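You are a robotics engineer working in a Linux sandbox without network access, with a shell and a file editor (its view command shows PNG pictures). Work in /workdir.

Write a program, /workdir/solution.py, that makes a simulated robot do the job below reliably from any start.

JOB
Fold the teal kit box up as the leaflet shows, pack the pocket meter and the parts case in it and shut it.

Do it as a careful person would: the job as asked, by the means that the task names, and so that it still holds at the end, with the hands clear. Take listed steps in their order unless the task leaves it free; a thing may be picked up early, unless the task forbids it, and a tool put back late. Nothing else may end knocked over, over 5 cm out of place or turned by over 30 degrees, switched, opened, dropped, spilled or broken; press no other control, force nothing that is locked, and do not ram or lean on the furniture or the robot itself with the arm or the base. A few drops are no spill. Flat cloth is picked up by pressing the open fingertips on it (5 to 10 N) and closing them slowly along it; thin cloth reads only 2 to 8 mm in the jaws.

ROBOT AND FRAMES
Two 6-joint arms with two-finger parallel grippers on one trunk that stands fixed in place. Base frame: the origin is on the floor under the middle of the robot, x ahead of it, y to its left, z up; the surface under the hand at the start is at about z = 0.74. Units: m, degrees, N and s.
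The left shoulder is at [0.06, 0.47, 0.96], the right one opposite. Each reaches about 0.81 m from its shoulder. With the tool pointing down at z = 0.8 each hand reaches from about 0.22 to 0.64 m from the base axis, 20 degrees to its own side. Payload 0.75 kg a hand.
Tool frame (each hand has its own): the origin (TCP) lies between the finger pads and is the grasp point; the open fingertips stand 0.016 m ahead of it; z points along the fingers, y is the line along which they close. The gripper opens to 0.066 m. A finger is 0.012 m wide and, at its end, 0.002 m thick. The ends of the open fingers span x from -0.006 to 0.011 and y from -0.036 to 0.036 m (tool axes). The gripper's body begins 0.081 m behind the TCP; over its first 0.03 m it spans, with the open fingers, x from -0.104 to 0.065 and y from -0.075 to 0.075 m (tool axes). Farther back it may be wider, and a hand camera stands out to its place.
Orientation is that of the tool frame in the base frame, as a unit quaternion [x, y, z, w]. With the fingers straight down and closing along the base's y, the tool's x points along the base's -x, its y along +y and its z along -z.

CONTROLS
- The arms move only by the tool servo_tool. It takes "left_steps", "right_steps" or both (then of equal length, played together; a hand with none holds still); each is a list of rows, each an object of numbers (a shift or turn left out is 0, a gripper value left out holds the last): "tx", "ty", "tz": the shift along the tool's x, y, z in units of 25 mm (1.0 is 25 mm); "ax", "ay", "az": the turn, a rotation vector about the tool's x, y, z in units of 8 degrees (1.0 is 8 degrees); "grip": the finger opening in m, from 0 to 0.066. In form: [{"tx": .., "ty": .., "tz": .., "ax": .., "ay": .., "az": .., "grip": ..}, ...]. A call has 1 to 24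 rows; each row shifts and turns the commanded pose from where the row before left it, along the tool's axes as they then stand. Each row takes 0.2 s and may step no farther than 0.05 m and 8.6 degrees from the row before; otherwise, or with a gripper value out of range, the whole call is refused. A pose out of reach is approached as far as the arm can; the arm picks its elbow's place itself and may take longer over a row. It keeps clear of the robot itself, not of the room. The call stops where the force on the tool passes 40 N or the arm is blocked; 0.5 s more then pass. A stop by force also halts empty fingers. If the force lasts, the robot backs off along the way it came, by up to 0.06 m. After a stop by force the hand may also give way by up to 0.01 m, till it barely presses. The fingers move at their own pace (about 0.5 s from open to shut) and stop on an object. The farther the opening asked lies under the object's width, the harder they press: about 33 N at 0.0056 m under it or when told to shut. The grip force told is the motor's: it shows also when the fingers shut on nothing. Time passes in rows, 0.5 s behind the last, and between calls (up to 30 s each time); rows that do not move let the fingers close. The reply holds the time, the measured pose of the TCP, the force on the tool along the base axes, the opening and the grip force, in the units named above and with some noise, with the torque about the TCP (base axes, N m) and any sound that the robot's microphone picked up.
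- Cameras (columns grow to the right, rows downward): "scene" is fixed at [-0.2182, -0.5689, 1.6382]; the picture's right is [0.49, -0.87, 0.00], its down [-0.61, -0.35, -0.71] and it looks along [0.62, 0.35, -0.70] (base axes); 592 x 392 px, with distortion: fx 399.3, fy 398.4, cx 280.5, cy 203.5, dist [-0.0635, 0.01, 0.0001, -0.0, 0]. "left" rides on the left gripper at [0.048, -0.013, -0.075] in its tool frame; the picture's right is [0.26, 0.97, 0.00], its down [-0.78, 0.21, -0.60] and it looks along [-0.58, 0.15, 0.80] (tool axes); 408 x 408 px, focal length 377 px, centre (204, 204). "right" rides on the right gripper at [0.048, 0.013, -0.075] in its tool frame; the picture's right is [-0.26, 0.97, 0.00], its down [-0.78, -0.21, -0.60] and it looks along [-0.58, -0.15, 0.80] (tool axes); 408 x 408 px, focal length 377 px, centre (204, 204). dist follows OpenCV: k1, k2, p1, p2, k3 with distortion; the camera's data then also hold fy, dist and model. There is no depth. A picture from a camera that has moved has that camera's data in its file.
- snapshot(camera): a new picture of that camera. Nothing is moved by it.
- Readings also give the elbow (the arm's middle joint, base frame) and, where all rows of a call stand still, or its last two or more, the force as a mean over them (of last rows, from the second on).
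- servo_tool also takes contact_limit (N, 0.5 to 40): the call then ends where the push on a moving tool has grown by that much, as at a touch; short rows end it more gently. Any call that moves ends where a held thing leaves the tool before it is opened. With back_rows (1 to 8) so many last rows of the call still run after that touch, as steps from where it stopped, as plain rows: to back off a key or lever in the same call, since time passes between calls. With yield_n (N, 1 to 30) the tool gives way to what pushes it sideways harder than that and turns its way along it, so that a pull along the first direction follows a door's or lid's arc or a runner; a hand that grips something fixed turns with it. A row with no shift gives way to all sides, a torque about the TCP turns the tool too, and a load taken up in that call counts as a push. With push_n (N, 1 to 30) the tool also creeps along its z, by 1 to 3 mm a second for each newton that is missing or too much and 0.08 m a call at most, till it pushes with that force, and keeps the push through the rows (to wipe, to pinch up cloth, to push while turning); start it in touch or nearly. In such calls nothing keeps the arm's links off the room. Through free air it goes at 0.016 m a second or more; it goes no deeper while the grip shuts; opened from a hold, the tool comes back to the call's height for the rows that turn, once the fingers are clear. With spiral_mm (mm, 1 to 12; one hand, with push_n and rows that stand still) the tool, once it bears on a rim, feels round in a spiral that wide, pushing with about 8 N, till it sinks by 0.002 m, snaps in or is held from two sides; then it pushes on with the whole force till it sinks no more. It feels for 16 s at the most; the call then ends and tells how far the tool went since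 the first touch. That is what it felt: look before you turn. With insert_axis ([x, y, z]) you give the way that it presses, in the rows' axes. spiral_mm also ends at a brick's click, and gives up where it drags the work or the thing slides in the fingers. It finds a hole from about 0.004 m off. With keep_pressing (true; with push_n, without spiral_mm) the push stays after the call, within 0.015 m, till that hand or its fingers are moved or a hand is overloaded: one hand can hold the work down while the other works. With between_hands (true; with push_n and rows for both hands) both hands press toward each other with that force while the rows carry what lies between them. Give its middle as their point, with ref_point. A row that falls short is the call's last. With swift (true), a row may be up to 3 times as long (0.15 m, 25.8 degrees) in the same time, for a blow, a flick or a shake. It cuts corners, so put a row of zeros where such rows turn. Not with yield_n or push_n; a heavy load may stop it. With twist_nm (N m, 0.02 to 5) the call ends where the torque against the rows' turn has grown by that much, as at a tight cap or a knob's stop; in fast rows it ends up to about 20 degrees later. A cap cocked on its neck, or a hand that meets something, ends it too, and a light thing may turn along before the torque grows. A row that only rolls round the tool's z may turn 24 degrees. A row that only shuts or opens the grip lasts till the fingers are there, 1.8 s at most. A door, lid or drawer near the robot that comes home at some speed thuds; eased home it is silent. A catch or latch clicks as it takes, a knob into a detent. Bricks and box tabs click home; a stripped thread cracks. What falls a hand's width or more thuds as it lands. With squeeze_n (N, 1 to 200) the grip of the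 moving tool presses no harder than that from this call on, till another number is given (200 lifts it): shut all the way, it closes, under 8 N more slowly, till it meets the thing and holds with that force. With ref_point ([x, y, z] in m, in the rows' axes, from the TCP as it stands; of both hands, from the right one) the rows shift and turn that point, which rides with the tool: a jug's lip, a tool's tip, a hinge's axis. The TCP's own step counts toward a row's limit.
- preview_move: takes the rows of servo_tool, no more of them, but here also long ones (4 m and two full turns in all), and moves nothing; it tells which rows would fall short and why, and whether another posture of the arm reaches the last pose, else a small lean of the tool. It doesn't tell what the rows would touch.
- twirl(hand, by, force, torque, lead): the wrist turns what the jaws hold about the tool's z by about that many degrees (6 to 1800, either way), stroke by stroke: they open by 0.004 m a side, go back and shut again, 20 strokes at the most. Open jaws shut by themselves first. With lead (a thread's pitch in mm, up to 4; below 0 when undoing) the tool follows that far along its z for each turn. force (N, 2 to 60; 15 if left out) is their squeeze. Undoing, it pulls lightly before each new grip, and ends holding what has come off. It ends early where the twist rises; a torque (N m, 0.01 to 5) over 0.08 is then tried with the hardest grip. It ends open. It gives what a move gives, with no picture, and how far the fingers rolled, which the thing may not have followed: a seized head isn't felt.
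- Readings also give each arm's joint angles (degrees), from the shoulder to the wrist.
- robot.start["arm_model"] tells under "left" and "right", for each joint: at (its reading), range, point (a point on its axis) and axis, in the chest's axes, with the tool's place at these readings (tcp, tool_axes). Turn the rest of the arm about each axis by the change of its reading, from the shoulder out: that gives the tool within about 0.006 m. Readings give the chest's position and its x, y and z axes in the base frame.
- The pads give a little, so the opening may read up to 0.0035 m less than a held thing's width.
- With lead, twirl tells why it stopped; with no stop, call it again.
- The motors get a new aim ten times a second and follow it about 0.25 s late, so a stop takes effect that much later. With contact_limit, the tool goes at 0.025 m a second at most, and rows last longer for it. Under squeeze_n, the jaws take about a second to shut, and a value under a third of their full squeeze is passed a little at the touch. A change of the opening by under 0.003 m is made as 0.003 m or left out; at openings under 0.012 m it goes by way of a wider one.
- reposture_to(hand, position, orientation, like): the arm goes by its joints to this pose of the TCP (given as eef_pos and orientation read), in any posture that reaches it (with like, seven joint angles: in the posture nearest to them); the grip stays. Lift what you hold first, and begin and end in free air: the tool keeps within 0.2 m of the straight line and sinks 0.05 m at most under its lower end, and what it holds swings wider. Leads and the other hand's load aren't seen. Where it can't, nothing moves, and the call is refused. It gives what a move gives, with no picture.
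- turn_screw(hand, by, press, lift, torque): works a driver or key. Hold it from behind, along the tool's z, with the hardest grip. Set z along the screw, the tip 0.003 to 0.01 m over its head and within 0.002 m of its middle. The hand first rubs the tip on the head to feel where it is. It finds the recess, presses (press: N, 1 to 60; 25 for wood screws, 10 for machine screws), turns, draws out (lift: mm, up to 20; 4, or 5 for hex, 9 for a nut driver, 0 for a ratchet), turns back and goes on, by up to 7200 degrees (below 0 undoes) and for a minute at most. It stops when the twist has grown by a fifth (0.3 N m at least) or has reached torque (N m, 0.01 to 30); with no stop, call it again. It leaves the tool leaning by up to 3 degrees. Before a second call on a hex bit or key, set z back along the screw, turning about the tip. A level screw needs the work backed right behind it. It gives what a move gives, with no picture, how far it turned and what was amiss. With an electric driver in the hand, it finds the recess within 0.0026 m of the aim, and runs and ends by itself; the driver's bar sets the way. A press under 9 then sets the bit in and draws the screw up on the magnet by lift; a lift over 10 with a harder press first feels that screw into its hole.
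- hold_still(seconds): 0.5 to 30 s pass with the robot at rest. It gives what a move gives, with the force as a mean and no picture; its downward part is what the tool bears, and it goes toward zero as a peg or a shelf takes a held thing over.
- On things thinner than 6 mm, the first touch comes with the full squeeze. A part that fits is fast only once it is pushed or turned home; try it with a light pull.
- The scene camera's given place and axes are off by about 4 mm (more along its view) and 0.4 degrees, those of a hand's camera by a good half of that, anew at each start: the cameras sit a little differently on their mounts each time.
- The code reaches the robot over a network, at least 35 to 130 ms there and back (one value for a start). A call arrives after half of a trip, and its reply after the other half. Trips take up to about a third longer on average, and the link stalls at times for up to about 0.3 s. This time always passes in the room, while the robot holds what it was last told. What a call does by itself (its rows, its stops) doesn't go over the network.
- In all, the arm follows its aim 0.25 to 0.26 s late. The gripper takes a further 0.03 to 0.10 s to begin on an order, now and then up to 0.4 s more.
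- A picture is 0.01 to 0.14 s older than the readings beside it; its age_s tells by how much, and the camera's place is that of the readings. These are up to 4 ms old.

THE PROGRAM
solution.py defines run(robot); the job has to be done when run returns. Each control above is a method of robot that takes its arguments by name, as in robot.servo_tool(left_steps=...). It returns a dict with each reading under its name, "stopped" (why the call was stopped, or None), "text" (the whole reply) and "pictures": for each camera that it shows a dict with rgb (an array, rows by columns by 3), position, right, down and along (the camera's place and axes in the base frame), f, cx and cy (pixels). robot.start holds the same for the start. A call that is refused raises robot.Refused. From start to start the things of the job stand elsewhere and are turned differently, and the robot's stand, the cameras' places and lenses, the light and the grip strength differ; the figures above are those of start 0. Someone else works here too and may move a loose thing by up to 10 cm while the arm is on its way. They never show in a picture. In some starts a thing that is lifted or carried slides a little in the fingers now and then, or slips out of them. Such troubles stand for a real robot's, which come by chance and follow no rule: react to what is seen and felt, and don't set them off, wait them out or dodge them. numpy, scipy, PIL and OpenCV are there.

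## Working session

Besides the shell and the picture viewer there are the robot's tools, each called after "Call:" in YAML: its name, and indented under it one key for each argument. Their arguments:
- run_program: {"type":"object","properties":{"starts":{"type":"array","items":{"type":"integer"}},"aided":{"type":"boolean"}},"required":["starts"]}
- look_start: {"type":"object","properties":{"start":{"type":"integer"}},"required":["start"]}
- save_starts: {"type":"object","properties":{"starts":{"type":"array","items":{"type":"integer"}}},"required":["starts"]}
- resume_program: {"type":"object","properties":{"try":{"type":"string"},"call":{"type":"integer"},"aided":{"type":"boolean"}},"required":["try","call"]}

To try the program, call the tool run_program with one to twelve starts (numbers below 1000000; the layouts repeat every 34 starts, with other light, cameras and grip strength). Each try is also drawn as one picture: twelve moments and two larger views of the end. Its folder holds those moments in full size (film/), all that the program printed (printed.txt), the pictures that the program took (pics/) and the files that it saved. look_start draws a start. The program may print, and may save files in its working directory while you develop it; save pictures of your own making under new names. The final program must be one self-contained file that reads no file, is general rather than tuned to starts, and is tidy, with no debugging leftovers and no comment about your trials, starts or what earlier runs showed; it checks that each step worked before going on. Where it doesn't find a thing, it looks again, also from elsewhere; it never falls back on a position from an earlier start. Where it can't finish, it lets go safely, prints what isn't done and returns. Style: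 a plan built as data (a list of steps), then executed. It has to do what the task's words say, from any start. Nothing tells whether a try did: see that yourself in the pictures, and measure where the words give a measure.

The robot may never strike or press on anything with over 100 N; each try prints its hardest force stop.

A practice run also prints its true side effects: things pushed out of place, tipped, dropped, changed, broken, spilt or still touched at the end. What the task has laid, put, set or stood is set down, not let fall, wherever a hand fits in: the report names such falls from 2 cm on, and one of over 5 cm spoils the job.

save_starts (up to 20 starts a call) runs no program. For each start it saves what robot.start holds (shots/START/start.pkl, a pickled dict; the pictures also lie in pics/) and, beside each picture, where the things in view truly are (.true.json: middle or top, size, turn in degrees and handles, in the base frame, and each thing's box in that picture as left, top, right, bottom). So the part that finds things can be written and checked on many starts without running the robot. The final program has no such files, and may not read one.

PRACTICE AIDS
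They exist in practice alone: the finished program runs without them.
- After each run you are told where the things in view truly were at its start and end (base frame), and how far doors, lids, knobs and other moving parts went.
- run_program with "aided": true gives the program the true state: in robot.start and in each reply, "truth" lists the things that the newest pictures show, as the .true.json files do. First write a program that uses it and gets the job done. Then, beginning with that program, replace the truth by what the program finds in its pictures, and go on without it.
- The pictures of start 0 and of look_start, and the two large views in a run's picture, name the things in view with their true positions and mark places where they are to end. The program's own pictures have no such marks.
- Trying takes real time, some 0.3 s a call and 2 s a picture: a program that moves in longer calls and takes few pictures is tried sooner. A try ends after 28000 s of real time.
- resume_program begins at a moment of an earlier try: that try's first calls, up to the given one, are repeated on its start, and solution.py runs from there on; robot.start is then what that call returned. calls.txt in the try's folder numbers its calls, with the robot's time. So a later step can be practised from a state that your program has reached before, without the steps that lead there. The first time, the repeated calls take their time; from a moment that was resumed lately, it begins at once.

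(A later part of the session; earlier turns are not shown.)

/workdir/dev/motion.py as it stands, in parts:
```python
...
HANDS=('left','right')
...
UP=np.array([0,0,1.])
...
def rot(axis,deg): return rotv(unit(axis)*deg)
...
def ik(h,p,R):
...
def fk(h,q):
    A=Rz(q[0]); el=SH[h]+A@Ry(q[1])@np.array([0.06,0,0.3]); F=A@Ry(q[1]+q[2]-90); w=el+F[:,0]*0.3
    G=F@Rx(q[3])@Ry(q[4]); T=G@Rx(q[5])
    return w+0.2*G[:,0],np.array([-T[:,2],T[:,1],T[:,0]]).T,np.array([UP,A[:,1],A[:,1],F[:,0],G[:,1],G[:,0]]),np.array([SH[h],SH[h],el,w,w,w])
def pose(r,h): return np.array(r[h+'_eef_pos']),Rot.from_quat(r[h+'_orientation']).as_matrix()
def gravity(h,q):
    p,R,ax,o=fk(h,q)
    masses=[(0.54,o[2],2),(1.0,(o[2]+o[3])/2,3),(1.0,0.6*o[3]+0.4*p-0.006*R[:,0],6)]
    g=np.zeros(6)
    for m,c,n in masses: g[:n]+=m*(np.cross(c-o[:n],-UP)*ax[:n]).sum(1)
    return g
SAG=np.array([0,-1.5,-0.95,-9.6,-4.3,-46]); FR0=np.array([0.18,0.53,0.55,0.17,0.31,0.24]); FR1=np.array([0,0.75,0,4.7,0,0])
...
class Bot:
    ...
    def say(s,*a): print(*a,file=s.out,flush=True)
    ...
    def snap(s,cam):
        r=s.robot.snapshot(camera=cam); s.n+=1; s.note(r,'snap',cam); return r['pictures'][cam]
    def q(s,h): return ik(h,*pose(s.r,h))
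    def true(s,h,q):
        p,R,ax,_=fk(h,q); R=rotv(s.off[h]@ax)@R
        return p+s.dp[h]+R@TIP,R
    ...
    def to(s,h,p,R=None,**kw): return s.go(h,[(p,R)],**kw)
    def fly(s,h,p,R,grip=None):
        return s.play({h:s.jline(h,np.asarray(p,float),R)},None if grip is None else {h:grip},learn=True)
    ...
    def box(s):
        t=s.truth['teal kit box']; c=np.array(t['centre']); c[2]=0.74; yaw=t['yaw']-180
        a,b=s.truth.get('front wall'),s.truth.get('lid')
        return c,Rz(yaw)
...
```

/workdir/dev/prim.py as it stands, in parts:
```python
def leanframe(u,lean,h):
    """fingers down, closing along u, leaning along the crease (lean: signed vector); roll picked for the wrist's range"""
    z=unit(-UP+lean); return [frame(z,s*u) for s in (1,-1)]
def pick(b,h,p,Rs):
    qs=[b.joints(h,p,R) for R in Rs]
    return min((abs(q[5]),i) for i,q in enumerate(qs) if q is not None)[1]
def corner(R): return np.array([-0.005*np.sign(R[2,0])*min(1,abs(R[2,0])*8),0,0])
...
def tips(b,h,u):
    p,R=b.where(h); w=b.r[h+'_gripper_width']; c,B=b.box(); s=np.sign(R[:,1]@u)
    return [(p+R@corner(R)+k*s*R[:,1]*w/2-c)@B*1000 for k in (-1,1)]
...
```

```bash
cd /workdir; cat > dev/exp.py <<'E'
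def pry4(b,h,H,u,L,lean,rock=24,press=12,assist=2,name=None,n=7,sq=11,mid=-2.7):
    ax=np.cross(u,UP); d=min(13,61.5-L)
    Rs=leanframe(u,lean,h); R0=Rs[pick(b,h,H,Rs)]; cn=corner(R0)
    def at(phi,w,dz=0,out=0):
        R=rot(ax,phi)@R0; P=H+u*(L+out-w)/1000+UP*0.003
        return P+UP*dz/1000+rot(ax,phi)@u*w/2000-R@cn,R
    def show(t):
        i,o=tips(b,h,u); w=b.r[h+'_gripper_width']*1000; phi=np.degrees(np.arcsin((o[2]-i[2])/w))
        b.snap(h)
        b.say('#%d'%b.n,h,t,'inner',i.round(1),'outer',o.round(1),'phi %.1f'%phi,'w %.1f'%w,b.r[h+'_grip_force'],b.r[h+'_contact_force'],b.truth['teal kit box']['centre'],b.truth.get(name,{}).get('now'),b.q(h).round(1)); return phi
    w0=min(66,L+d+5); pt=cn-R0.T@u*(L+d)/2000; F=[0,0,-press,*cn]; G=[*(-u*assist-UP*press),*pt]
    b.fly(h,*at(mid,w0,70,5),grip=w0/1000)
    b.to(h,*at(mid,w0,7,5),step=0.015,grip=w0/1000,learn=True); show('near')
    b.to(h,*at(mid,w0,0,5),step=0.004,force=F); show('down')
    b.to(h,*at(mid,L+d-2),grip=(L+d-9)/1000,force=F,squeeze_n=sq); show('close')
    for p in (-2,0,3,6,9,12,16,20):
        b.to(h,*at(p,L+d-2-p/10),force=G); show('rock')
    b.to(h,*at(p,L+d,8),grip=(L+d+4)/1000)
    b.to(h,*at(0,w0,80,5)); show('up')
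def body(b):
    def axes():
        b.snap('scene'); c,B=b.box(); return (lambda x,y,z=0:c+B@np.array([x,y,z])/1000),B[:,0],B[:,1]
    W,X,Y=axes()
    pry4(b,'right',W(82,-235),X,40.9,-Y*0,name='left lid wing',mid=-4.5)
E
cat dev/motion.py dev/prim.py dev/exp.py > solution.py
```

```text
(no output)
```

Call:
resume_program:
  try: "009_start0"
  call: 4
  aided: true

```text
start 0: the program ran to its end; ended at 19 s after 27 calls; force stops 0; side effects: none; picture: runs/026_start0/film.png
truly, at the start (base frame, m): teal kit box middle [0.414, -0.004, 0.742], turned 169.0 degrees; pocket meter middle [0.435, 0.295, 0.748], turned 27.0 degrees; teal kit box inside top [0.413, -0.005, 0.743], turned 169.0 degrees; parts case middle [0.573, -0.283, 0.748], turned -154.0 degrees; teal kit box right front ear middle [0.326, 0.128, 0.742], turned to 0.0 degrees (shut 90.0, open 0.0); teal kit box wall top middle [0.44, 0.133, 0.742], turned to 0.0 degrees (shut 90.0, open 0.0); teal kit box inner wall middle [0.445, 0.16, 0.742], turned to 0.0 degrees (shut 90.0, open 0.0); teal kit box front wall middle [0.434, 0.106, 0.742], turned to 0.0 degrees (shut 90.0, open 0.0); teal kit box right side middle [0.304, 0.017, 0.742], turned to -0.0 degrees (shut 90.0, open 0.0); teal kit box left front ear middle [0.544, 0.086, 0.742], turned to 0.0 degrees (shut 90.0, open 0.0); teal kit box right back ear middle [0.284, -0.092, 0.742], turned to -0.0 degrees (shut 90.0, open 0.0); teal kit box left side middle [0.523, -0.025, 0.742], turned to -0.0 degrees (shut 90.0, open 0.0); parts holder middle [0.58, -0.86, 0.75], turned -90.0 degrees; teal kit box back wall middle [0.393, -0.113, 0.742], turned to -0.1 degrees (shut 90.0, open 0.0); orange pulley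 middle [0.351, 0.475, 0.762], turned 180.0 degrees; box leaflet middle [0.68, 0.042, 0.873], turned -101.0 degrees
truly, at the end (base frame, m): teal kit box middle [0.407, 0.002, 0.742], turned 167.0 degrees; pocket meter middle [0.435, 0.295, 0.748], turned 27.0 degrees; teal kit box inside top [0.407, 0.0, 0.743], turned 167.0 degrees; parts case middle [0.573, -0.283, 0.748], turned -154.0 degrees; teal kit box left lid wing middle [0.458, -0.235, 0.742], turned to 0.2 degrees (shut 90.0, open 0.0); teal kit box lid middle [0.36, -0.21, 0.741], turned to 0.1 degrees (shut 90.0, open 0.0); teal kit box left back ear middle [0.491, -0.13, 0.742], turned to 0.1 degrees (shut 90.0, open 0.0); teal kit box lid flap middle [0.338, -0.309, 0.742], turned to 0.2 degrees (shut 90.0, open 0.0); teal kit box back wall middle [0.383, -0.107, 0.742], turned to -0.1 degrees (shut 90.0, open 0.0); teal kit box right front ear middle [0.323, 0.136, 0.741], turned to 0.0 degrees (shut 90.0, open 0.0); teal kit box right lid wing middle [0.26, -0.191, 0.742], turned to 0.0 degrees (shut 90.0, open 0.0); teal kit box right side middle [0.299, 0.026, 0.742], turned to -0.0 degrees (shut 90.0, open 0.0); teal kit box left side middle [0.516, -0.022, 0.742], turned to 0.0 degrees (shut 90.0, open 0.0); teal kit box front wall middle [0.431, 0.111, 0.742], turned to 0.0 degrees (shut 90.0, open 0.0); teal kit box wall top middle [0.437, 0.138, 0.742], turned to 0.0 degrees (shut 90.0, open 0.0); teal kit box inner wall middle [0.443, 0.164, 0.742], turned to -0.0 degrees (shut 90.0, open 0.0)
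truly, parts that move: teal kit box right front ear turns from 90 (shut) to 0 (open) degrees: 0 at the start, 0 to 0 on the way, 0 at the end; teal kit box wall top turns from 90 (shut) to 0 (open) degrees: 0 at the start, 0 to 0 on the way, 0 at the end; teal kit box inner wall turns from 90 (shut) to 0 (open) degrees: 0 at the start, 0 to 0 on the way, -0 at the end; teal kit box front wall turns from 90 (shut) to 0 (open) degrees: 0 at the start, 0 to 0 on the way, 0 at the end; teal kit box right side turns from 90 (shut) to 0 (open) degrees: -0 at the start, -0 to -0 on the way, -0 at the end; teal kit box left front ear turns from 90 (shut) to 0 (open) degrees: 0 at the start, 0 to 0 on the way, 0 at the end; teal kit box right back ear turns from 90 (shut) to 0 (open) degrees: -0 at the start, -0 to -0 on the way, -0 at the end; teal kit box left side turns from 90 (shut) to 0 (open) degrees: -0 at the start, -0 to -0 on the way, 0 at the end
```

```bash
cd /workdir; ./o | cut -c1-230; ./mont -c 4 -s 0.9 'pics/*right.png'
```

```text
== /workdir/runs/026_start0
#8 right near inner [  69.5 -235.9   10.3] outer [ 128.2 -235.9    5.7] phi -4.5 w 58.9 0.0 [3.3, 1.8, 4.7] [0.414, -0.004, 0.742] 0.0 [ 26.9  41.4  86.4   1.7  57.3 -56.1]
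#10 right down inner [  68.8 -236.9    5.8] outer [ 126.7 -236.7    1.1] phi -4.6 w 58.1 0.1 [-14.8, -8.1, 22.7] [0.414, -0.004, 0.742] 0.0 [ 26.9  41.7  86.8   1.8  56.6 -56.4]
#12 right close inner [  80.5 -236.7    4.2] outer [ 126.4 -237.     1.5] phi -3.4 w 46.0 4.0 [-4.7, -5.6, 16.9] [0.414, -0.004, 0.742] 0.0 [ 26.7  41.8  86.7   1.4  55.5 -55.8]
#14 right rock inner [  79.1 -236.8    3.9] outer [ 123.2 -237.     2.5] phi -1.7 w 44.1 0.1 [18.3, 5.8, 2.7] [0.411, -0.002, 0.741] 0.1 [ 27.7  40.4  89.4   0.3  52.8 -54.2]
#16 right rock inner [  79.2 -237.7    3.8] outer [ 123.3 -237.9    3.8] phi 0.1 w 44.1 0.0 [17.0, 6.4, 3.7] [0.41, -0.001, 0.742] 0.1 [ 28.2  39.4  91.3  -1.1  50.5 -53. ]
#18 right rock inner [  77.3 -237.3    3.8] outer [ 121.4 -237.6    5.8] phi 2.7 w 44.1 0.1 [16.3, 6.7, 2.6] [0.41, -0.001, 0.742] 0.1 [ 29.2  38.   93.8  -3.4  47.3 -50.2]
#20 right rock inner [  77.6 -237.5    3.6] outer [ 121.5 -238.     7.7] phi 5.4 w 44.1 0.0 [17.8, 6.4, 3.3] [0.41, -0.001, 0.742] 0.1 [ 30.   36.9  96.1  -6.2  44.3 -47.2]
#22 right rock inner [  81.1 -237.2    3.7] outer [ 124.8 -237.1   10. ] phi 8.1 w 44.1 0.1 [16.8, 6.8, 3.0] [0.41, 0.0, 0.742] 0.1 [ 31.   35.7  98.4  -9.5  41.3 -43.4]
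#24 right rock inner [  81.5 -237.     3.7] outer [ 124.8 -236.9   12.3] phi 11.1 w 44.1 0.0 [15.0, 5.8, 2.6] [0.41, 0.0, 0.742] 0.1 [ 32.   34.8 100.6 -13.7  38.4 -39.1]
#26 right rock inner [  81.1 -237.     3.9] outer [ 123.6 -237.3   15.4] phi 15.1 w 44.1 0.2 [15.2, 7.4, 2.9] [0.409, 0.0, 0.742] 0.1 [ 33.4  33.3 104.  -20.2  34.3 -31.7]
#28 right rock inner [  81.6 -237.2    4.3] outer [ 122.9 -237.6   18.6] phi 19.2 w 43.7 0.0 [13.6, 7.4, 3.1] [0.409, 0.0, 0.742] 0.1 [ 34.8  32.4 106.8 -28.4  31.2 -22.8]
#31 right up inner [  86.3 -236.3   83.5] outer [ 144.  -233.9   83.7] phi 0.2 w 57.7 0.0 [-15.7, -7.7, 0.7] [0.407, 0.002, 0.742] 0.2 [ 28.4  31.1  88.4  -1.7  61.8 -53. ]
13 (1468, 1468, 3)
```

View /workdir/view/a.png

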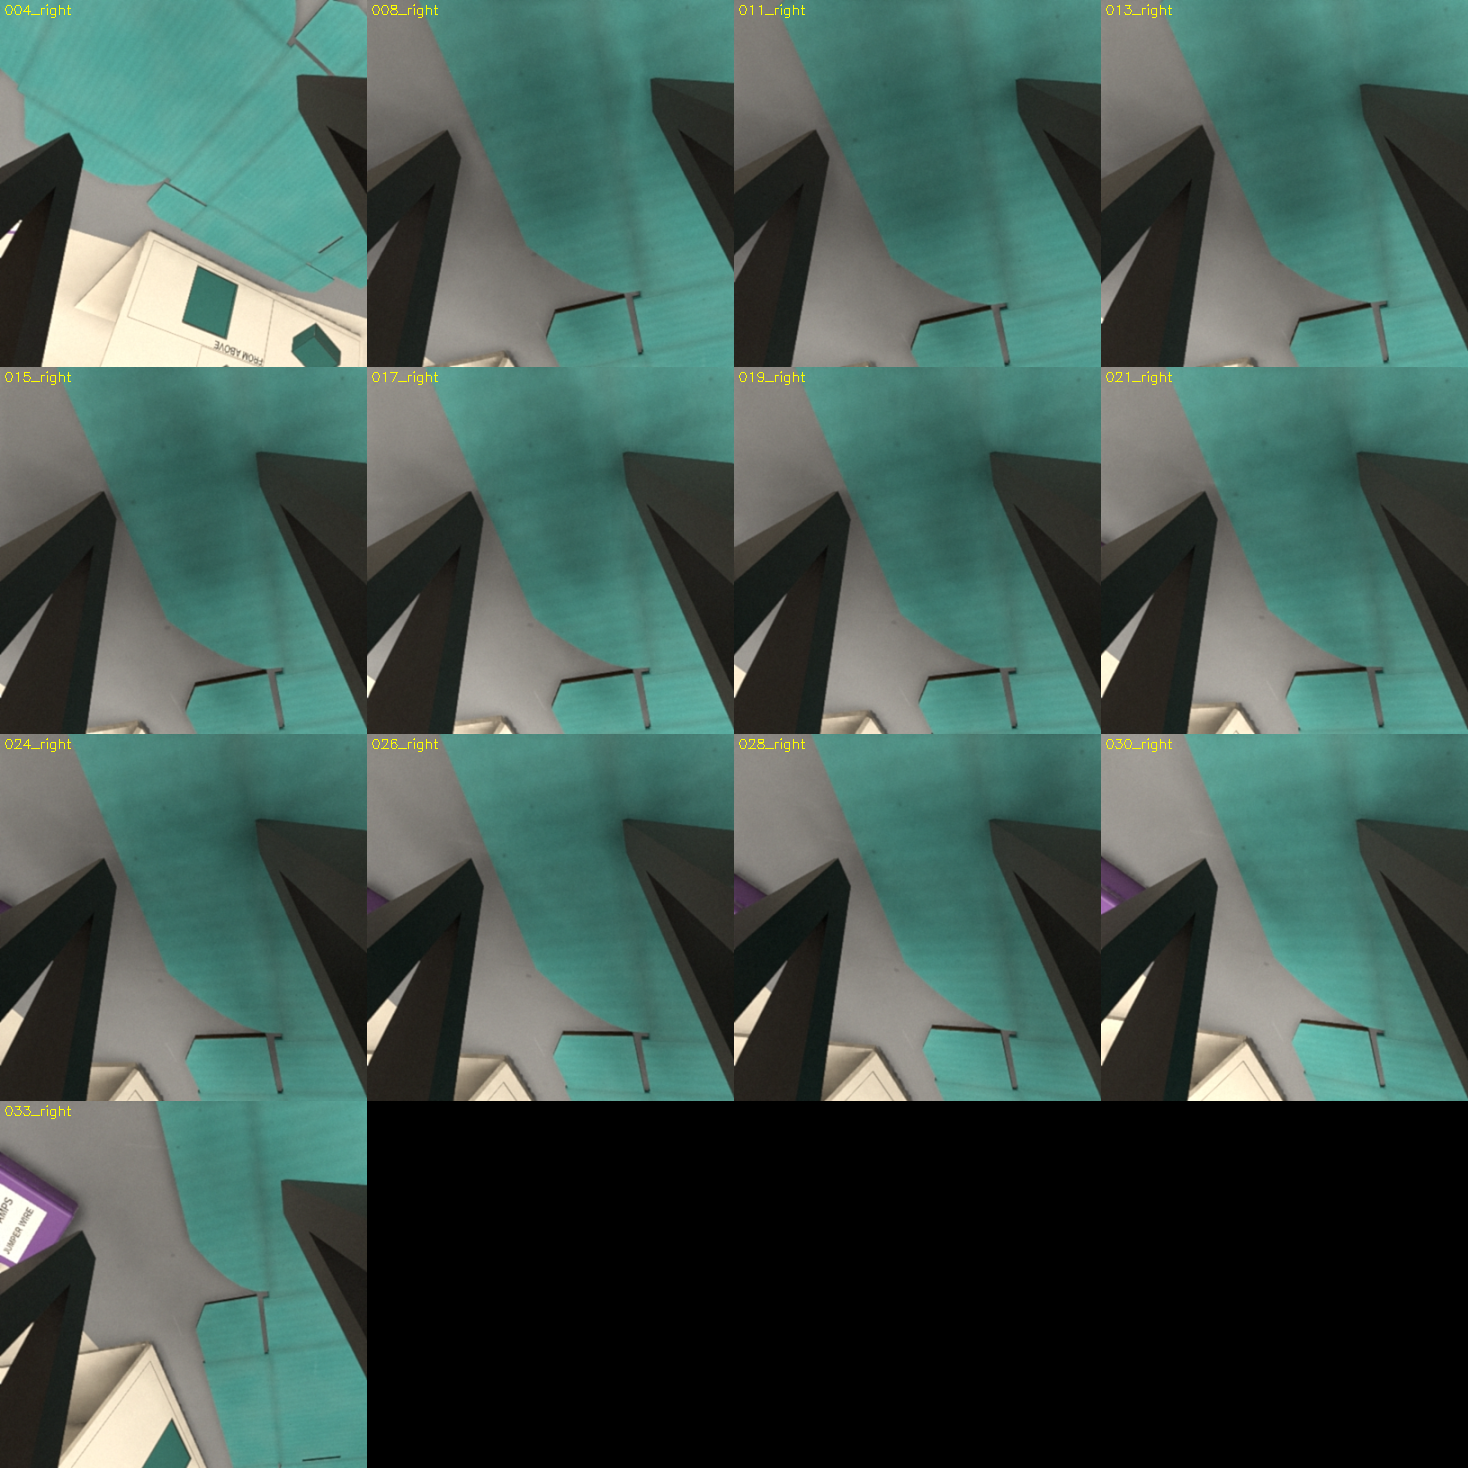

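```bash
cd /workdir; sed -i 's/mid=-4.5)/mid=-2.7)/' dev/exp.py; cat dev/motion.py dev/prim.py dev/exp.py > solution.py
```

```text
(no output)
```

Call:
resume_program:
  try: "009_start0"
  call: 4
  aided: true

```text
start 0: the program ran to its end; ended at 20 s after 27 calls; force stops 0; side effects: none; picture: runs/027_start0/film.png
truly, at the start (base frame, m): teal kit box middle [0.414, -0.004, 0.742], turned 169.0 degrees; pocket meter middle [0.435, 0.295, 0.748], turned 27.0 degrees; teal kit box inside top [0.413, -0.005, 0.743], turned 169.0 degrees; parts case middle [0.573, -0.283, 0.748], turned -154.0 degrees; teal kit box right front ear middle [0.326, 0.128, 0.742], turned to 0.0 degrees (shut 90.0, open 0.0); teal kit box wall top middle [0.44, 0.133, 0.742], turned to 0.0 degrees (shut 90.0, open 0.0); teal kit box inner wall middle [0.445, 0.16, 0.742], turned to 0.0 degrees (shut 90.0, open 0.0); teal kit box front wall middle [0.434, 0.106, 0.742], turned to 0.0 degrees (shut 90.0, open 0.0); teal kit box right side middle [0.304, 0.017, 0.742], turned to -0.0 degrees (shut 90.0, open 0.0); teal kit box left front ear middle [0.544, 0.086, 0.742], turned to 0.0 degrees (shut 90.0, open 0.0); teal kit box right back ear middle [0.284, -0.092, 0.742], turned to -0.0 degrees (shut 90.0, open 0.0); teal kit box left side middle [0.523, -0.025, 0.742], turned to -0.0 degrees (shut 90.0, open 0.0); parts holder middle [0.58, -0.86, 0.75], turned -90.0 degrees; teal kit box back wall middle [0.393, -0.113, 0.742], turned to -0.1 degrees (shut 90.0, open 0.0); orange pulley middle [0.351, 0.475, 0.762], turned 180.0 degrees; box leaflet middle [0.68, 0.042, 0.873], turned -101.0 degrees
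truly, at the end (base frame, m): teal kit box middle [0.41, 0.001, 0.742], turned 168.0 degrees; pocket meter middle [0.435, 0.295, 0.748], turned 27.0 degrees; teal kit box inside top [0.41, 0.0, 0.743], turned 168.0 degrees; parts case middle [0.573, -0.283, 0.748], turned -154.0 degrees; teal kit box left lid wing middle [0.462, -0.236, 0.742], turned to 0.7 degrees (shut 90.0, open 0.0); teal kit box lid middle [0.364, -0.211, 0.741], turned to 0.0 degrees (shut 90.0, open 0.0); teal kit box left back ear middle [0.495, -0.13, 0.742], turned to 0.0 degrees (shut 90.0, open 0.0); teal kit box lid flap middle [0.342, -0.31, 0.742], turned to 0.2 degrees (shut 90.0, open 0.0); teal kit box back wall middle [0.387, -0.107, 0.742], turned to -0.0 degrees (shut 90.0, open 0.0); teal kit box right front ear middle [0.326, 0.135, 0.742], turned to 0.0 degrees (shut 90.0, open 0.0); teal kit box right lid wing middle [0.265, -0.193, 0.742], turned to 0.0 degrees (shut 90.0, open 0.0); teal kit box right side middle [0.302, 0.025, 0.742], turned to 0.0 degrees (shut 90.0, open 0.0); teal kit box left side middle [0.519, -0.022, 0.742], turned to 0.1 degrees (shut 90.0, open 0.0); teal kit box front wall middle [0.434, 0.11, 0.741], turned to 0.0 degrees (shut 90.0, open 0.0); teal kit box wall top middle [0.44, 0.137, 0.741], turned to 0.0 degrees (shut 90.0, open 0.0); teal kit box inner wall middle [0.446, 0.164, 0.741], turned to -0.0 degrees (shut 90.0, open 0.0)
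truly, parts that move: teal kit box right front ear turns from 90 (shut) to 0 (open) degrees: 0 at the start, 0 to 0 on the way, 0 at the end; teal kit box wall top turns from 90 (shut) to 0 (open) degrees: 0 at the start, 0 to 0 on the way, 0 at the end; teal kit box inner wall turns from 90 (shut) to 0 (open) degrees: 0 at the start, 0 to 0 on the way, -0 at the end; teal kit box front wall turns from 90 (shut) to 0 (open) degrees: 0 at the start, 0 to 0 on the way, 0 at the end; teal kit box right side turns from 90 (shut) to 0 (open) degrees: -0 at the start, -0 to -0 on the way, 0 at the end; teal kit box left front ear turns from 90 (shut) to 0 (open) degrees: 0 at the start, 0 to 0 on the way, 0 at the end; teal kit box right back ear turns from 90 (shut) to 0 (open) degrees: -0 at the start, -0 to -0 on the way, -0 at the end; teal kit box left side turns from 90 (shut) to 0 (open) degrees: -0 at the start, -0 to 0.1 on the way, 0.1 at the end
```

```bash
cd /workdir; ./o | cut -c1-230
```

```text
== /workdir/runs/027_start0
#8 right near inner [  68.9 -236.5   10.3] outer [ 127.7 -236.3    7.4] phi -2.8 w 58.9 0.0 [4.2, 2.1, 4.7] [0.414, -0.004, 0.742] 0.0 [ 27.4  40.3  88.2   0.6  55.1 -55.2]
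#10 right down inner [  68.7 -236.8    3.9] outer [ 126.4 -237.1    1. ] phi -2.9 w 57.7 0.1 [-0.9, -1.3, 23.7] [0.414, -0.004, 0.742] 0.0 [ 27.4  41.1  88.2   0.4  54.7 -54.5]
#12 right close inner [  73.  -237.2    4.1] outer [ 121.8 -237.2    2.1] phi -2.4 w 48.8 4.8 [10.1, 3.1, 2.2] [0.415, -0.004, 0.742] 1.1 [ 27.3  40.7  88.8   0.6  53.7 -55.1]
#14 right rock inner [  76.4 -237.4    3.9] outer [ 122.  -237.3    2.3] phi -2.1 w 45.6 2.8 [14.5, 2.6, 12.4] [0.413, -0.003, 0.742] 1.5 [ 27.5  40.6  89.1   0.3  53.4 -54.8]
#16 right rock inner [  75.9 -238.1    3.8] outer [ 121.1 -238.     3.8] phi -0.1 w 45.2 3.4 [16.6, 4.9, 3.1] [0.413, -0.002, 0.742] 3.7 [ 28.2  39.5  91.1  -1.2  50.8 -53.2]
#18 right rock inner [  74.3 -238.7    3.6] outer [ 119.4 -239.     5.5] phi 2.4 w 45.2 2.7 [16.7, 5.5, 3.4] [0.413, -0.001, 0.742] 6.5 [ 29.1  38.2  93.5  -3.5  47.8 -50.3]
#20 right rock inner [  74.3 -238.7    3.7] outer [ 118.6 -239.     7.8] phi 5.3 w 44.5 0.2 [15.0, 5.2, 4.1] [0.413, -0.001, 0.742] 0.7 [ 30.   36.9  96.1  -6.2  44.4 -47.5]
#22 right rock inner [  74.2 -238.8    3.8] outer [ 117.8 -239.3   10.1] phi 8.3 w 44.1 0.0 [15.7, 5.4, 3.3] [0.413, -0.001, 0.742] 0.7 [ 30.9  35.6  98.6  -9.7  41.1 -43.5]
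#24 right rock inner [  74.1 -238.6    3.6] outer [ 117.4 -239.3   12.2] phi 11.1 w 44.1 0.1 [16.8, 5.6, 2.5] [0.413, -0.001, 0.742] 0.7 [ 31.9  34.7 100.7 -13.7  38.3 -39.1]
#26 right rock inner [  73.9 -238.8    3.9] outer [ 116.1 -239.6   15.2] phi 15.1 w 43.7 0.1 [15.1, 5.2, 2.9] [0.413, -0.001, 0.742] 0.7 [ 33.3  33.4 103.8 -20.1  34.5 -32.1]
#28 right rock inner [  78.2 -237.4    4.2] outer [ 119.5 -237.7   18.5] phi 19.0 w 43.7 0.1 [14.0, 7.1, 2.1] [0.413, -0.001, 0.742] 0.7 [ 34.7  32.5 106.6 -28.1  31.5 -23.4]
#31 right up inner [  78.6 -237.6   82.7] outer [ 136.3 -236.2   82.7] phi -0.1 w 57.7 0.0 [-15.6, -8.0, 1.3] [0.41, 0.001, 0.742] 0.7 [ 28.3  31.1  88.5  -1.3  61.7 -53.3]
```

```bash
cd /workdir; cat > dev/kp2.py <<'E'
import pickle,glob,sys,numpy as np
exec(open('dev/motion.py').read())
np.set_printoptions(precision=2)
h=sys.argv[2]; last=None
for e in pickle.load(open(glob.glob(f'runs/{sys.argv[1]}*/log.pkl')[0],'rb')):
    if e['kind']!='servo' or e['r']['stopped']: continue
    r=e['r']; q=ik(h,*pose(r,h)); c=ik(h,*e['cmd'][h]); p,R,ax,o=fk(h,q)
    tau=np.cross(ax,p-o)@np.array(r[h+'_contact_force'])+ax@np.array(r[h+'_torque']); g=gravity(h,q)
    f=lambda v:' '.join('%6.2f'%x for x in v)
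    print(e['n'],'c-q-sag',f(c-q-SAG*g),'| -tau',f(-tau),'| dq',f(q-last if last is not None else q*0)); last=q
E
python3 dev/kp2.py 027 right; python3 dev/kp2.py 025 right | head -24
```

```text
6 c-q-sag  -0.15   1.26  -0.51   0.13  -0.09  -0.32 | -tau  -0.63  -1.64  -5.68  -0.11  -3.61   0.03 | dq   0.00   0.00   0.00   0.00   0.00  -0.00
7 c-q-sag   0.12   1.35   0.43   0.06  -0.31  -0.05 | -tau   0.08   2.73   2.49  -0.03   0.51  -0.04 | dq  -0.12   6.82   1.55   0.03  -7.90  -0.70
9 c-q-sag   0.05   2.65   0.54   0.30  -1.05  -0.50 | -tau   0.53  10.51   4.50   0.17  -0.73  -0.21 | dq   0.07   0.80  -0.04  -0.21  -0.46   0.67
11 c-q-sag   0.45   0.29   0.76   0.26  -0.22  -0.09 | -tau   1.01   2.72   4.15   0.10   1.66  -0.12 | dq  -0.11  -0.42   0.63   0.22  -0.99  -0.57
13 c-q-sag   0.82   1.34   1.28   0.07  -0.61   0.75 | -tau   2.00   7.83   7.51   0.48   1.95   0.05 | dq   0.21  -0.12   0.24  -0.37  -0.31   0.27
15 c-q-sag   0.76   0.16   1.05   0.09  -0.26   0.68 | -tau   1.55   4.31   6.86   0.46   2.84   0.02 | dq   0.62  -1.09   2.01  -1.42  -2.59   1.60
17 c-q-sag   0.68   0.05   1.16   0.02  -0.57   0.36 | -tau   1.43   4.44   7.08   0.41   2.85  -0.04 | dq   0.95  -1.28   2.48  -2.34  -3.01   2.95
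19 c-q-sag   0.70   0.11   1.10  -0.06  -0.38   0.64 | -tau   1.13   4.51   6.75   0.49   2.63   0.03 | dq   0.88  -1.34   2.57  -2.75  -3.41   2.83
21 c-q-sag   0.70   0.17   1.03   0.01  -0.21   0.38 | -tau   1.27   4.30   6.95   0.61   2.76  -0.02 | dq   0.95  -1.22   2.50  -3.43  -3.29   3.96
23 c-q-sag   0.67   0.06   1.25   0.02  -0.41   0.43 | -tau   1.52   4.11   7.22   0.78   2.83  -0.08 | dq   1.01  -0.93   2.12  -4.00  -2.77   4.36
25 c-q-sag   0.68   0.18   1.12  -0.10  -0.23   0.53 | -tau   1.28   3.97   6.71   0.85   2.41  -0.03 | dq   1.35  -1.29   3.11  -6.41  -3.83   7.06
27 c-q-sag   0.65   0.22   1.22  -0.23  -0.41   0.73 | -tau   0.35   3.58   6.57   0.75   2.29  -0.04 | dq   1.44  -0.96   2.71  -8.04  -2.99   8.69
29 c-q-sag   0.13  -1.14   0.42  -0.35   0.25   0.32 | -tau  -1.10  -2.28   2.20   0.05   2.14   0.06 | dq   0.37  -1.24   0.36  -0.90   0.49  -0.96
30 c-q-sag  -0.19   1.19  -0.42   0.11   0.25   0.11 | -tau  -0.12  -1.33  -5.56  -0.01  -3.29   0.01 | dq  -6.77  -0.08 -18.41  27.73  29.76 -29.00
6 c-q-sag  -0.20   1.22  -0.40   0.19  -0.38  -0.40 | -tau  -0.60  -1.55  -5.66  -0.09  -3.75   0.04 | dq   0.00   0.00   0.00   0.00   0.00  -0.00
7 c-q-sag   0.06   1.34   0.40   0.17  -0.34  -0.36 | -tau   0.05   2.73   2.50  -0.00   0.52  -0.01 | dq  -0.12   6.76   1.69  -0.00  -8.34  -0.51
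8 c-q-sag   0.08   2.70   0.41  -0.01  -0.88   0.19 | -tau  -0.27   8.64   2.36  -0.01  -1.43  -0.11 | dq  -0.03   0.75   0.10   0.20  -0.56  -0.32
9 c-q-sag   0.25   1.36   0.96   0.09  -0.77   0.40 | -tau   0.91   8.18   6.93   0.11   1.42   0.06 | dq   0.13  -0.13   0.26  -0.09  -0.27   0.18
10 c-q-sag   0.57   2.81   0.94  -0.14  -0.32   0.34 | -tau   1.20   9.23   4.88   0.98  -1.14   0.00 | dq  12.94  -9.68  27.13 -70.57 -26.13  77.30
11 c-q-sag  -0.00  -1.14   0.53  -0.13   0.03  -0.10 | -tau  -0.58  -2.57   1.82   0.32   1.68   0.02 | dq   0.59  -1.29   0.21  -0.24   1.40  -2.45
12 c-q-sag  -0.32   1.12  -0.63   0.79   0.49  -0.56 | -tau   0.37  -0.67  -4.97  -0.37  -2.49   0.05 | dq  -7.00  -0.78 -11.35  47.58   7.32 -51.33
13 c-q-sag  -0.15   1.32  -0.75   0.22   0.75  -0.08 | -tau  -0.44  -1.63  -5.73  -0.10  -3.25   0.02 | dq  -5.81   1.85 -15.69  21.22  24.49 -21.64
15 c-q-sag   0.12  -1.32   0.84  -0.24  -0.54   0.35 | -tau  -0.04  -0.24   4.53   0.04   2.56  -0.03 | dq  24.63 -18.32  33.95  -3.38 -16.42  28.16
16 c-q-sag  -0.17   0.95   0.56  -0.08  -0.32  -0.17 | -tau  -0.54   2.22   2.44  -0.09   0.52   0.00 | dq  -0.20   9.80   1.98  -1.19 -11.77   1.73
17 c-q-sag   0.06   2.05   0.29   0.16  -0.74  -0.29 | -tau   0.02   5.97   1.94   0.24  -0.79  -0.10 | dq  -0.07   0.87   0.12  -0.04  -0.77   0.01
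18 c-q-sag  -0.03   2.06  -0.35   0.53  -0.30  -0.68 | -tau   0.53   4.00  -2.50   0.04  -2.63  -0.23 | dq  -0.32   0.04  -0.04  -0.19  -0.35  -0.24
19 c-q-sag  -0.88   2.68  -0.54  -0.87  -1.04  -0.79 | -tau  -3.51   4.86  -4.85  -0.90  -5.61  -0.09 | dq -16.87  12.30 -19.80  30.35  35.39 -37.78
21 c-q-sag   0.11  -0.30   0.31  -0.13   0.36   0.32 | -tau   0.91  -0.01   4.70  -0.25   2.71  -0.02 | dq   6.67 -13.08  10.10  -8.28 -13.28  11.22
22 c-q-sag  -0.15  -0.18   0.25   0.62   0.36  -0.68 | -tau   0.18   0.17   4.92   0.01   2.66  -0.07 | dq   9.49 -12.24   6.77 -17.98  -6.43  21.83
24 c-q-sag  -0.39   1.83   0.23   0.02   0.49   0.53 | -tau  -0.44   2.48   2.75  -0.01   0.55   0.16 | dq -24.79   1.83   0.43   3.99  -3.79  60.92
25 c-q-sag  -0.49   1.93   0.35   0.66   0.31  -0.81 | -tau  -0.48   2.09   2.43  -0.12   0.52   0.04 | dq  -0.15  10.28   1.34   0.17 -10.58  -0.29
26 c-q-sag  -0.15   2.97   0.15   0.19  -0.20  -0.34 | -tau   0.78   7.23   2.09  -0.03  -0.94  -0.04 | dq  -0.13   1.27   0.06   0.79  -0.62  -0.92
27 c-q-sag  -0.19   2.94  -0.35  -0.17   0.35   0.19 | -tau   0.04   4.92  -2.27  -0.25  -2.58  -0.00 | dq   0.47   0.11  -0.16  -0.22  -0.42   0.65
28 c-q-sag   0.75   4.18  -0.94   1.48  -0.15   0.80 | -tau   2.83   6.15  -4.40   0.90  -5.91   0.32 | dq  14.34  13.72 -23.08 -25.32  38.46  30.39
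30 c-q-sag  -0.01  -0.24   0.54   0.03   0.23   0.05 | -tau  -1.04   0.00   4.69   0.18   2.85   0.07 | dq  -5.77 -13.07  10.99   7.48 -12.86  -9.33
31 c-q-sag   0.16  -0.16   0.27  -0.63   0.60   0.40 | -tau  -0.52   0.09   4.79  -0.14   2.64   0.03 | dq  -8.03 -13.20   8.74  14.92  -9.31 -17.41
33 c-q-sag   0.50   1.39  -0.31  -1.10   0.90   1.23 | -tau   0.20   0.73   0.50   0.08  -0.23  -0.01 | dq  -0.12  -0.08   0.12   0.18  -0.26  -0.35
34 c-q-sag   0.50   1.37  -0.31  -1.10   0.92   1.23 | -tau   0.08   0.08   0.08   0.09  -0.20   0.03 | dq   0.00   0.01   0.01  -0.00  -0.02   0.00
```

```bash
cd /workdir; cat > dev/kp.py <<'E'
import pickle,glob,numpy as np
exec(open('dev/motion.py').read())
np.set_printoptions(precision=3)
for pat in ['runs/0[12]*_start0','runs/005_start7','runs/00[56]_start12']:
  D={h:[] for h in HANDS}
  for f in sorted(glob.glob(pat+'/log.pkl')):
    for e in pickle.load(open(f,'rb')):
        if e['kind']!='servo' or e['r']['stopped'] or 'out of reach' in e['r']['text']: continue
        r=e['r']
        for h in HANDS:
            q=ik(h,*pose(r,h)); c=ik(h,*e['cmd'][h])
            if c is None or abs(q[4])<20: continue
            p,R,ax,o=fk(h,q); F=np.array(r[h+'_contact_force']); tau=np.cross(ax,o[4]-o)@F
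            free=p[2]>0.80
            D[h].append(np.r_[c-q,tau,gravity(h,q),q,free,ax@np.array(r[h+'_torque'])])
  print(pat)
  for k,h in enumerate(HANDS):
    a0=np.array(D[h])
    for name,a in (('free',a0[a0[:,24]>0]),('all',a0)):
      print(h,name,len(a))
      for j in range(3):
        M=np.c_[a[:,j],a[:,12+j],np.ones(len(a))]; x=np.linalg.lstsq(M,-a[:,6+j],rcond=None)[0]
        print('   ',j,x,'res',np.std(M@x+a[:,6+j]).round(3),'sag',(-x[1]/x[0]).round(2),'range',np.percentile(-a[:,6+j],[3,20,80,97]))
E
python3 dev/kp.py
```

```text
runs/0[12]*_start0
left free 151
    0 [ 0.929  0.    -0.026] res 0.209 sag -0.0 range [-0.464 -0.286  0.107  0.264]
    1 [2.459 1.016 1.48 ] res 0.419 sag -0.41 range [-3.208  0.97   1.617  2.071]
    2 [ 2.554 10.843 -4.178] res 0.371 sag -4.25 range [-0.733  0.091  0.69   1.2  ]
left all 234
    0 [2.091 0.    0.042] res 0.305 sag -0.0 range [-0.565 -0.279  0.264  1.84 ]
    1 [ 3.004  5.407 -1.327] res 0.779 sag -1.8 range [-3.91   0.17   2.577  9.616]
    2 [ 2.568 -5.288  2.801] res 0.974 sag 2.06 range [-2.406 -0.284  0.776  2.342]
right free 82
    0 [ 0.354  0.    -0.022] res 0.252 sag -0.0 range [-0.519 -0.275  0.203  0.395]
    1 [ 1.864  3.064 -1.011] res 0.972 sag -1.64 range [-2.8   -0.748  1.748  2.205]
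    2 [  3.004 -10.59    5.379] res 0.652 sag 3.53 range [-2.396 -1.224  1.389  2.128]
right all 264
    0 [2.073 0.    0.016] res 0.465 sag -0.0 range [-0.559 -0.208  1.046  2.106]
    1 [ 3.001  8.643 -4.069] res 1.672 sag -2.88 range [-3.279  0.396  6.728 11.624]
    2 [ 3.296 -3.932  2.92 ] res 1.231 sag 1.19 range [-2.392  0.223  3.296  5.823]
runs/005_start7
left free 74
    0 [0.002 0.    0.047] res 0.297 sag -0.0 range [-0.498 -0.239  0.296  0.516]
    1 [ 0.011  2.239 -2.056] res 2.185 sag -206.67 range [-3.787 -2.855  1.619  2.478]
    2 [-0.007 -6.894  2.4  ] res 1.361 sag -1059.39 range [-1.987 -1.802  1.248  1.629]
left all 77
    0 [0.009 0.    0.049] res 0.333 sag -0.0 range [-0.634 -0.253  0.289  0.516]
    1 [ 0.009  2.29  -2.1  ] res 2.186 sag -267.31 range [-3.785 -2.839  1.637  2.477]
    2 [-0.    -6.614  2.338] res 1.428 sag -731783.29 range [-1.986 -1.791  1.411  1.675]
right free 77
    0 [ 0.027  0.    -0.008] res 0.259 sag -0.0 range [-0.493 -0.221  0.278  0.446]
    1 [ 0.502  3.289 -2.136] res 1.844 sag -6.55 range [-3.65  -2.89   1.711  2.47 ]
    2 [ 0.058 -6.572  1.994] res 1.598 sag 113.32 range [-2.384 -2.061  1.665  1.909]
right all 77
    0 [ 0.027  0.    -0.008] res 0.259 sag -0.0 range [-0.493 -0.221  0.278  0.446]
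    1 [ 0.502  3.289 -2.136] res 1.844 sag -6.55 range [-3.65  -2.89   1.711  2.47 ]
    2 [ 0.058 -6.572  1.994] res 1.598 sag 113.32 range [-2.384 -2.061  1.665  1.909]
runs/00[56]_start12
left free 169
    0 [-0.017  0.    -0.027] res 0.593 sag 0.0 range [-0.622 -0.288  0.324  0.696]
    1 [ 0.033  2.678 -2.234] res 2.222 sag -80.85 range [-3.91  -2.756  1.883  2.551]
    2 [ -0.011 -13.259   4.926] res 1.922 sag -1231.59 range [-2.83  -2.435  1.822  2.313]
left all 173
    0 [-0.02   0.    -0.026] res 0.703 sag 0.0 range [-0.651 -0.296  0.325  0.717]
    1 [ 0.017  2.886 -2.393] res 2.305 sag -167.86 range [-3.909 -2.766  1.906  2.571]
    2 [  0.002 -13.044   4.876] res 2.005 sag 5774.65 range [-2.829 -2.43   1.849  2.353]
right free 174
    0 [ 0.078  0.    -0.008] res 0.759 sag -0.0 range [-0.637 -0.34   0.314  0.683]
    1 [ 0.667  3.142 -1.74 ] res 2.001 sag -4.71 range [-4.105 -3.083  1.948  2.734]
    2 [ 0.037 -9.53   3.392] res 1.681 sag 256.84 range [-2.448 -2.095  1.705  2.073]
right all 174
    0 [ 0.078  0.    -0.008] res 0.759 sag -0.0 range [-0.637 -0.34   0.314  0.683]
    1 [ 0.667  3.142 -1.74 ] res 2.001 sag -4.71 range [-4.105 -3.083  1.948  2.734]
    2 [ 0.037 -9.53   3.392] res 1.681 sag 256.84 range [-2.448 -2.095  1.705  2.073]
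```

```bash
cd /workdir; ls runs/025_start0/film; python3 - <<'E'
import json,glob,numpy as np
for k in range(20):
    t=json.load(open(glob.glob(f'shots/{k}/pics/*scene.true.json')[0]))
    t=t if isinstance(t,list) else t.get('things',t)
    d={x['name']:x for x in t}
    f=lambda n:(np.round(d[n].get('centre',d[n].get('middle')),2)[:2].tolist(),d[n].get('yaw')) if n in d else None
    print(k,f('teal kit box'),f('pocket meter'),f('parts case'),f('box leaflet'))
E
```

```text
00_0s.png
01_9s.png
02_15s.png
03_22s.png
04_28s.png
05_34s.png
06_40s.png
07_47s.png
08_53s.png
09_61s.png
10_67s.png
11_70s.png
0 ([0.41, -0.0], 169.0) ([0.44, 0.3], 27.0) ([0.57, -0.28], -154.0) ([0.68, 0.04], -101.0)
1 ([0.4, -0.08], -161.0) ([0.48, 0.29], -125.0) ([0.4, -0.38], -113.0) None
2 ([0.42, -0.06], 157.0) ([0.31, 0.27], 66.0) ([0.36, -0.4], -47.0) None
3 ([0.35, 0.15], -168.0) ([0.41, 0.42], 84.0) None ([0.66, 0.03], -101.0)
4 ([0.38, 0.0], 153.0) ([0.39, 0.32], 79.0) ([0.53, -0.32], 147.0) None
5 ([0.34, -0.01], 163.0) ([0.46, 0.33], 92.0) ([0.43, -0.35], 90.0) None
6 ([0.38, -0.03], -169.0) ([0.55, 0.29], -118.0) ([0.38, -0.41], -45.0) None
7 ([0.39, 0.04], -160.0) ([0.34, 0.35], 38.0) ([0.53, -0.35], 2.0) None
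8 ([0.39, 0.01], -155.0) ([0.5, 0.34], 0.0) ([0.34, -0.35], -139.0) None
9 ([0.32, 0.05], 153.0) ([0.48, 0.35], 127.0) ([0.44, -0.28], 36.0) ([0.67, -0.02], -86.0)
10 ([0.38, 0.09], 151.0) ([0.5, 0.49], 151.0) ([0.46, -0.24], 11.0) None
11 ([0.49, -0.03], 176.0) ([0.47, 0.38], 124.0) ([0.47, -0.38], 154.0) None
12 ([0.45, 0.02], -170.0) ([0.39, 0.31], 97.0) ([0.5, -0.4], -163.0) None
13 ([0.48, 0.07], 176.0) ([0.58, 0.39], -68.0) ([0.47, -0.36], -158.0) None
14 ([0.42, -0.04], 156.0) ([0.35, 0.31], -23.0) ([0.33, -0.4], -150.0) None
15 ([0.4, 0.02], 156.0) ([0.37, 0.36], 156.0) ([0.48, -0.32], -111.0) None
16 ([0.45, 0.04], -175.0) ([0.49, 0.42], -166.0) ([0.31, -0.31], -79.0) None
17 ([0.34, 0.0], 156.0) ([0.5, 0.22], 29.0) ([0.56, -0.46], 98.0) None
18 ([0.41, 0.15], 156.0) ([0.51, 0.4], 39.0) ([0.52, -0.24], -85.0) None
19 ([0.42, 0.06], -161.0) ([0.43, 0.44], 137.0) ([0.48, -0.32], -73.0) None
```

View /workdir/runs/025_start0/film.png

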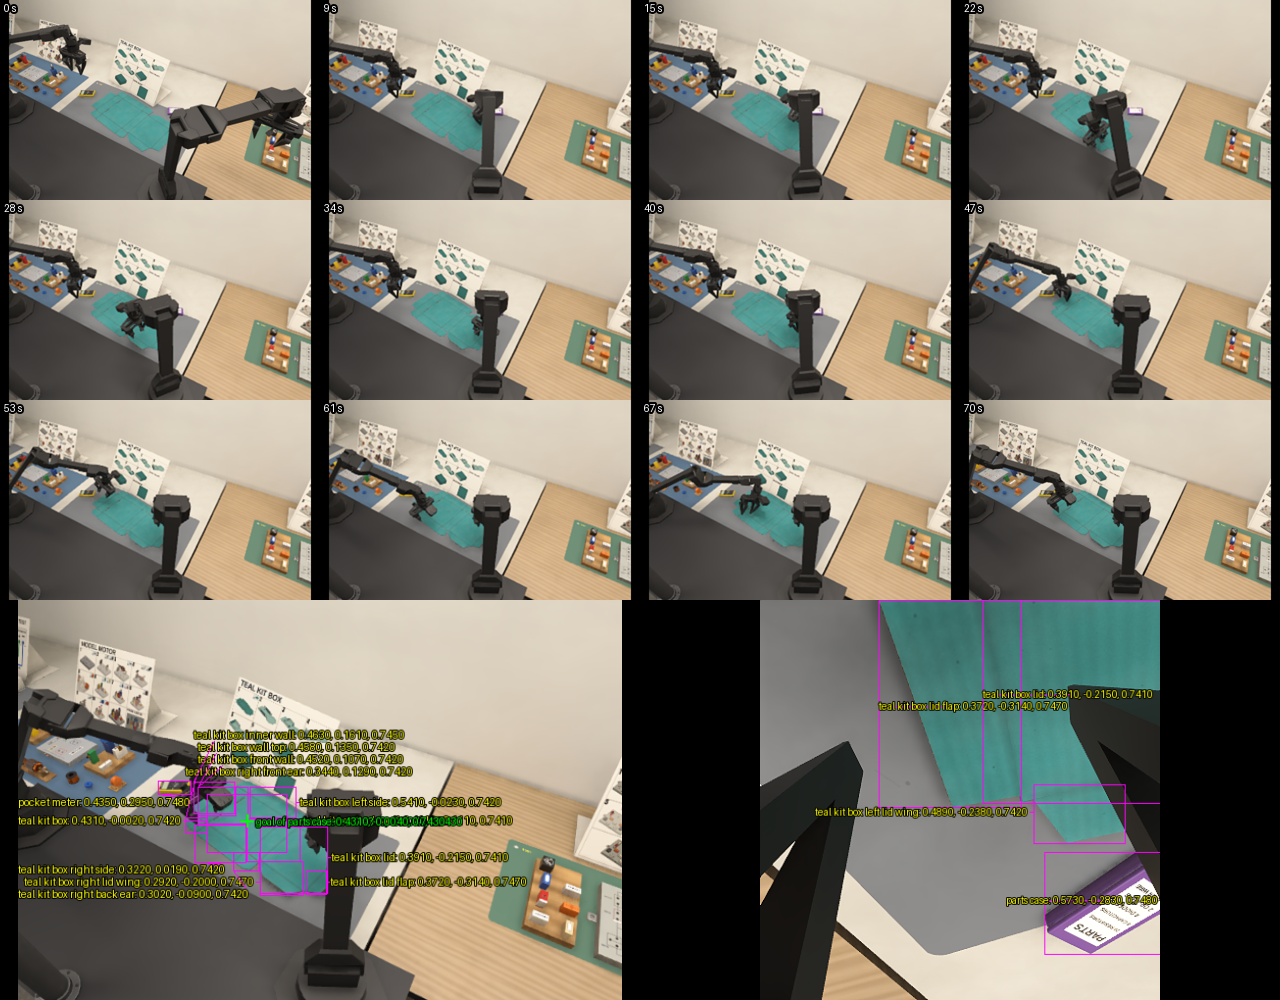

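```bash
cd /workdir; cat > dev/exp.py <<'E'
def pry4(b,h,H,u,L,lean,rock=24,press=18,assist=2,name=None,n=7,sq=10,mid=-2.7):
    ax=np.cross(u,UP); d=61.5-L
    Rs=leanframe(u,lean,h); R0=Rs[pick(b,h,H,Rs)]; cn=corner(R0)
    def at(phi,w,dz=0,out=0):
        R=rot(ax,phi)@R0; P=H+u*(L+out-w)/1000+UP*0.003
        return P+UP*dz/1000+rot(ax,phi)@u*w/2000-R@cn,R
    def show(t):
        i,o=tips(b,h,u); w=b.r[h+'_gripper_width']*1000; phi=np.degrees(np.arcsin((o[2]-i[2])/w))
        th=b.truth.get(name,{}).get('now')
        b.say('#%d'%b.n,h,t,'inner',i.round(1),'outer',o.round(1),'phi %.1f'%phi,'w %.1f'%w,b.r[h+'_grip_force'],b.r[h+'_contact_force'],b.truth['teal kit box']['centre'],th,'over %.1f'%(o[2]-L*np.sin(np.radians(th or 0))-1.5*(1-np.cos(np.radians(th or 0))))); return phi
    w0=66; pt=cn-R0.T@u*(L+d)/2000; F=[0,0,-press,*(pt/2)]; G=[*(-u*assist-UP*press),*pt]
    b.fly(h,*at(mid,w0,70,4),grip=w0/1000)
    b.to(h,*at(mid,w0,7,4),step=0.015,grip=w0/1000,learn=True); b.snap(h); show('near')
    b.to(h,*at(mid,w0,0,4),step=0.004,force=F); show('down')
    b.to(h,*at(mid,L+d),grip=(L+d-12)/1000,force=F,squeeze_n=sq); show('close')
    for p in (-2,0,3,6,9,12,16,20,25,30):
        b.to(h,*at(p,L+d-2-p/10),force=G); show('rock')
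    b.to(h,*at(p,L+d,8),grip=(L+d+4)/1000)
    b.to(h,*at(0,w0,80,5)); show('up')
def body(b):
    def axes():
        b.snap('scene'); c,B=b.box(); return (lambda x,y,z=0:c+B@np.array([x,y,z])/1000),B[:,0],B[:,1]
    W,X,Y=axes()
    pry4(b,'right',W(82,-235),X,40.9,-Y*0,name='left lid wing',mid=-2.5)
    W,X,Y=axes()
    pry4(b,'right',W(-82,-235),-X,40.9,-Y*0,name='right lid wing',mid=-2.5)
E
cat dev/motion.py dev/prim.py dev/exp.py > solution.py
```

```text
(no output)
```

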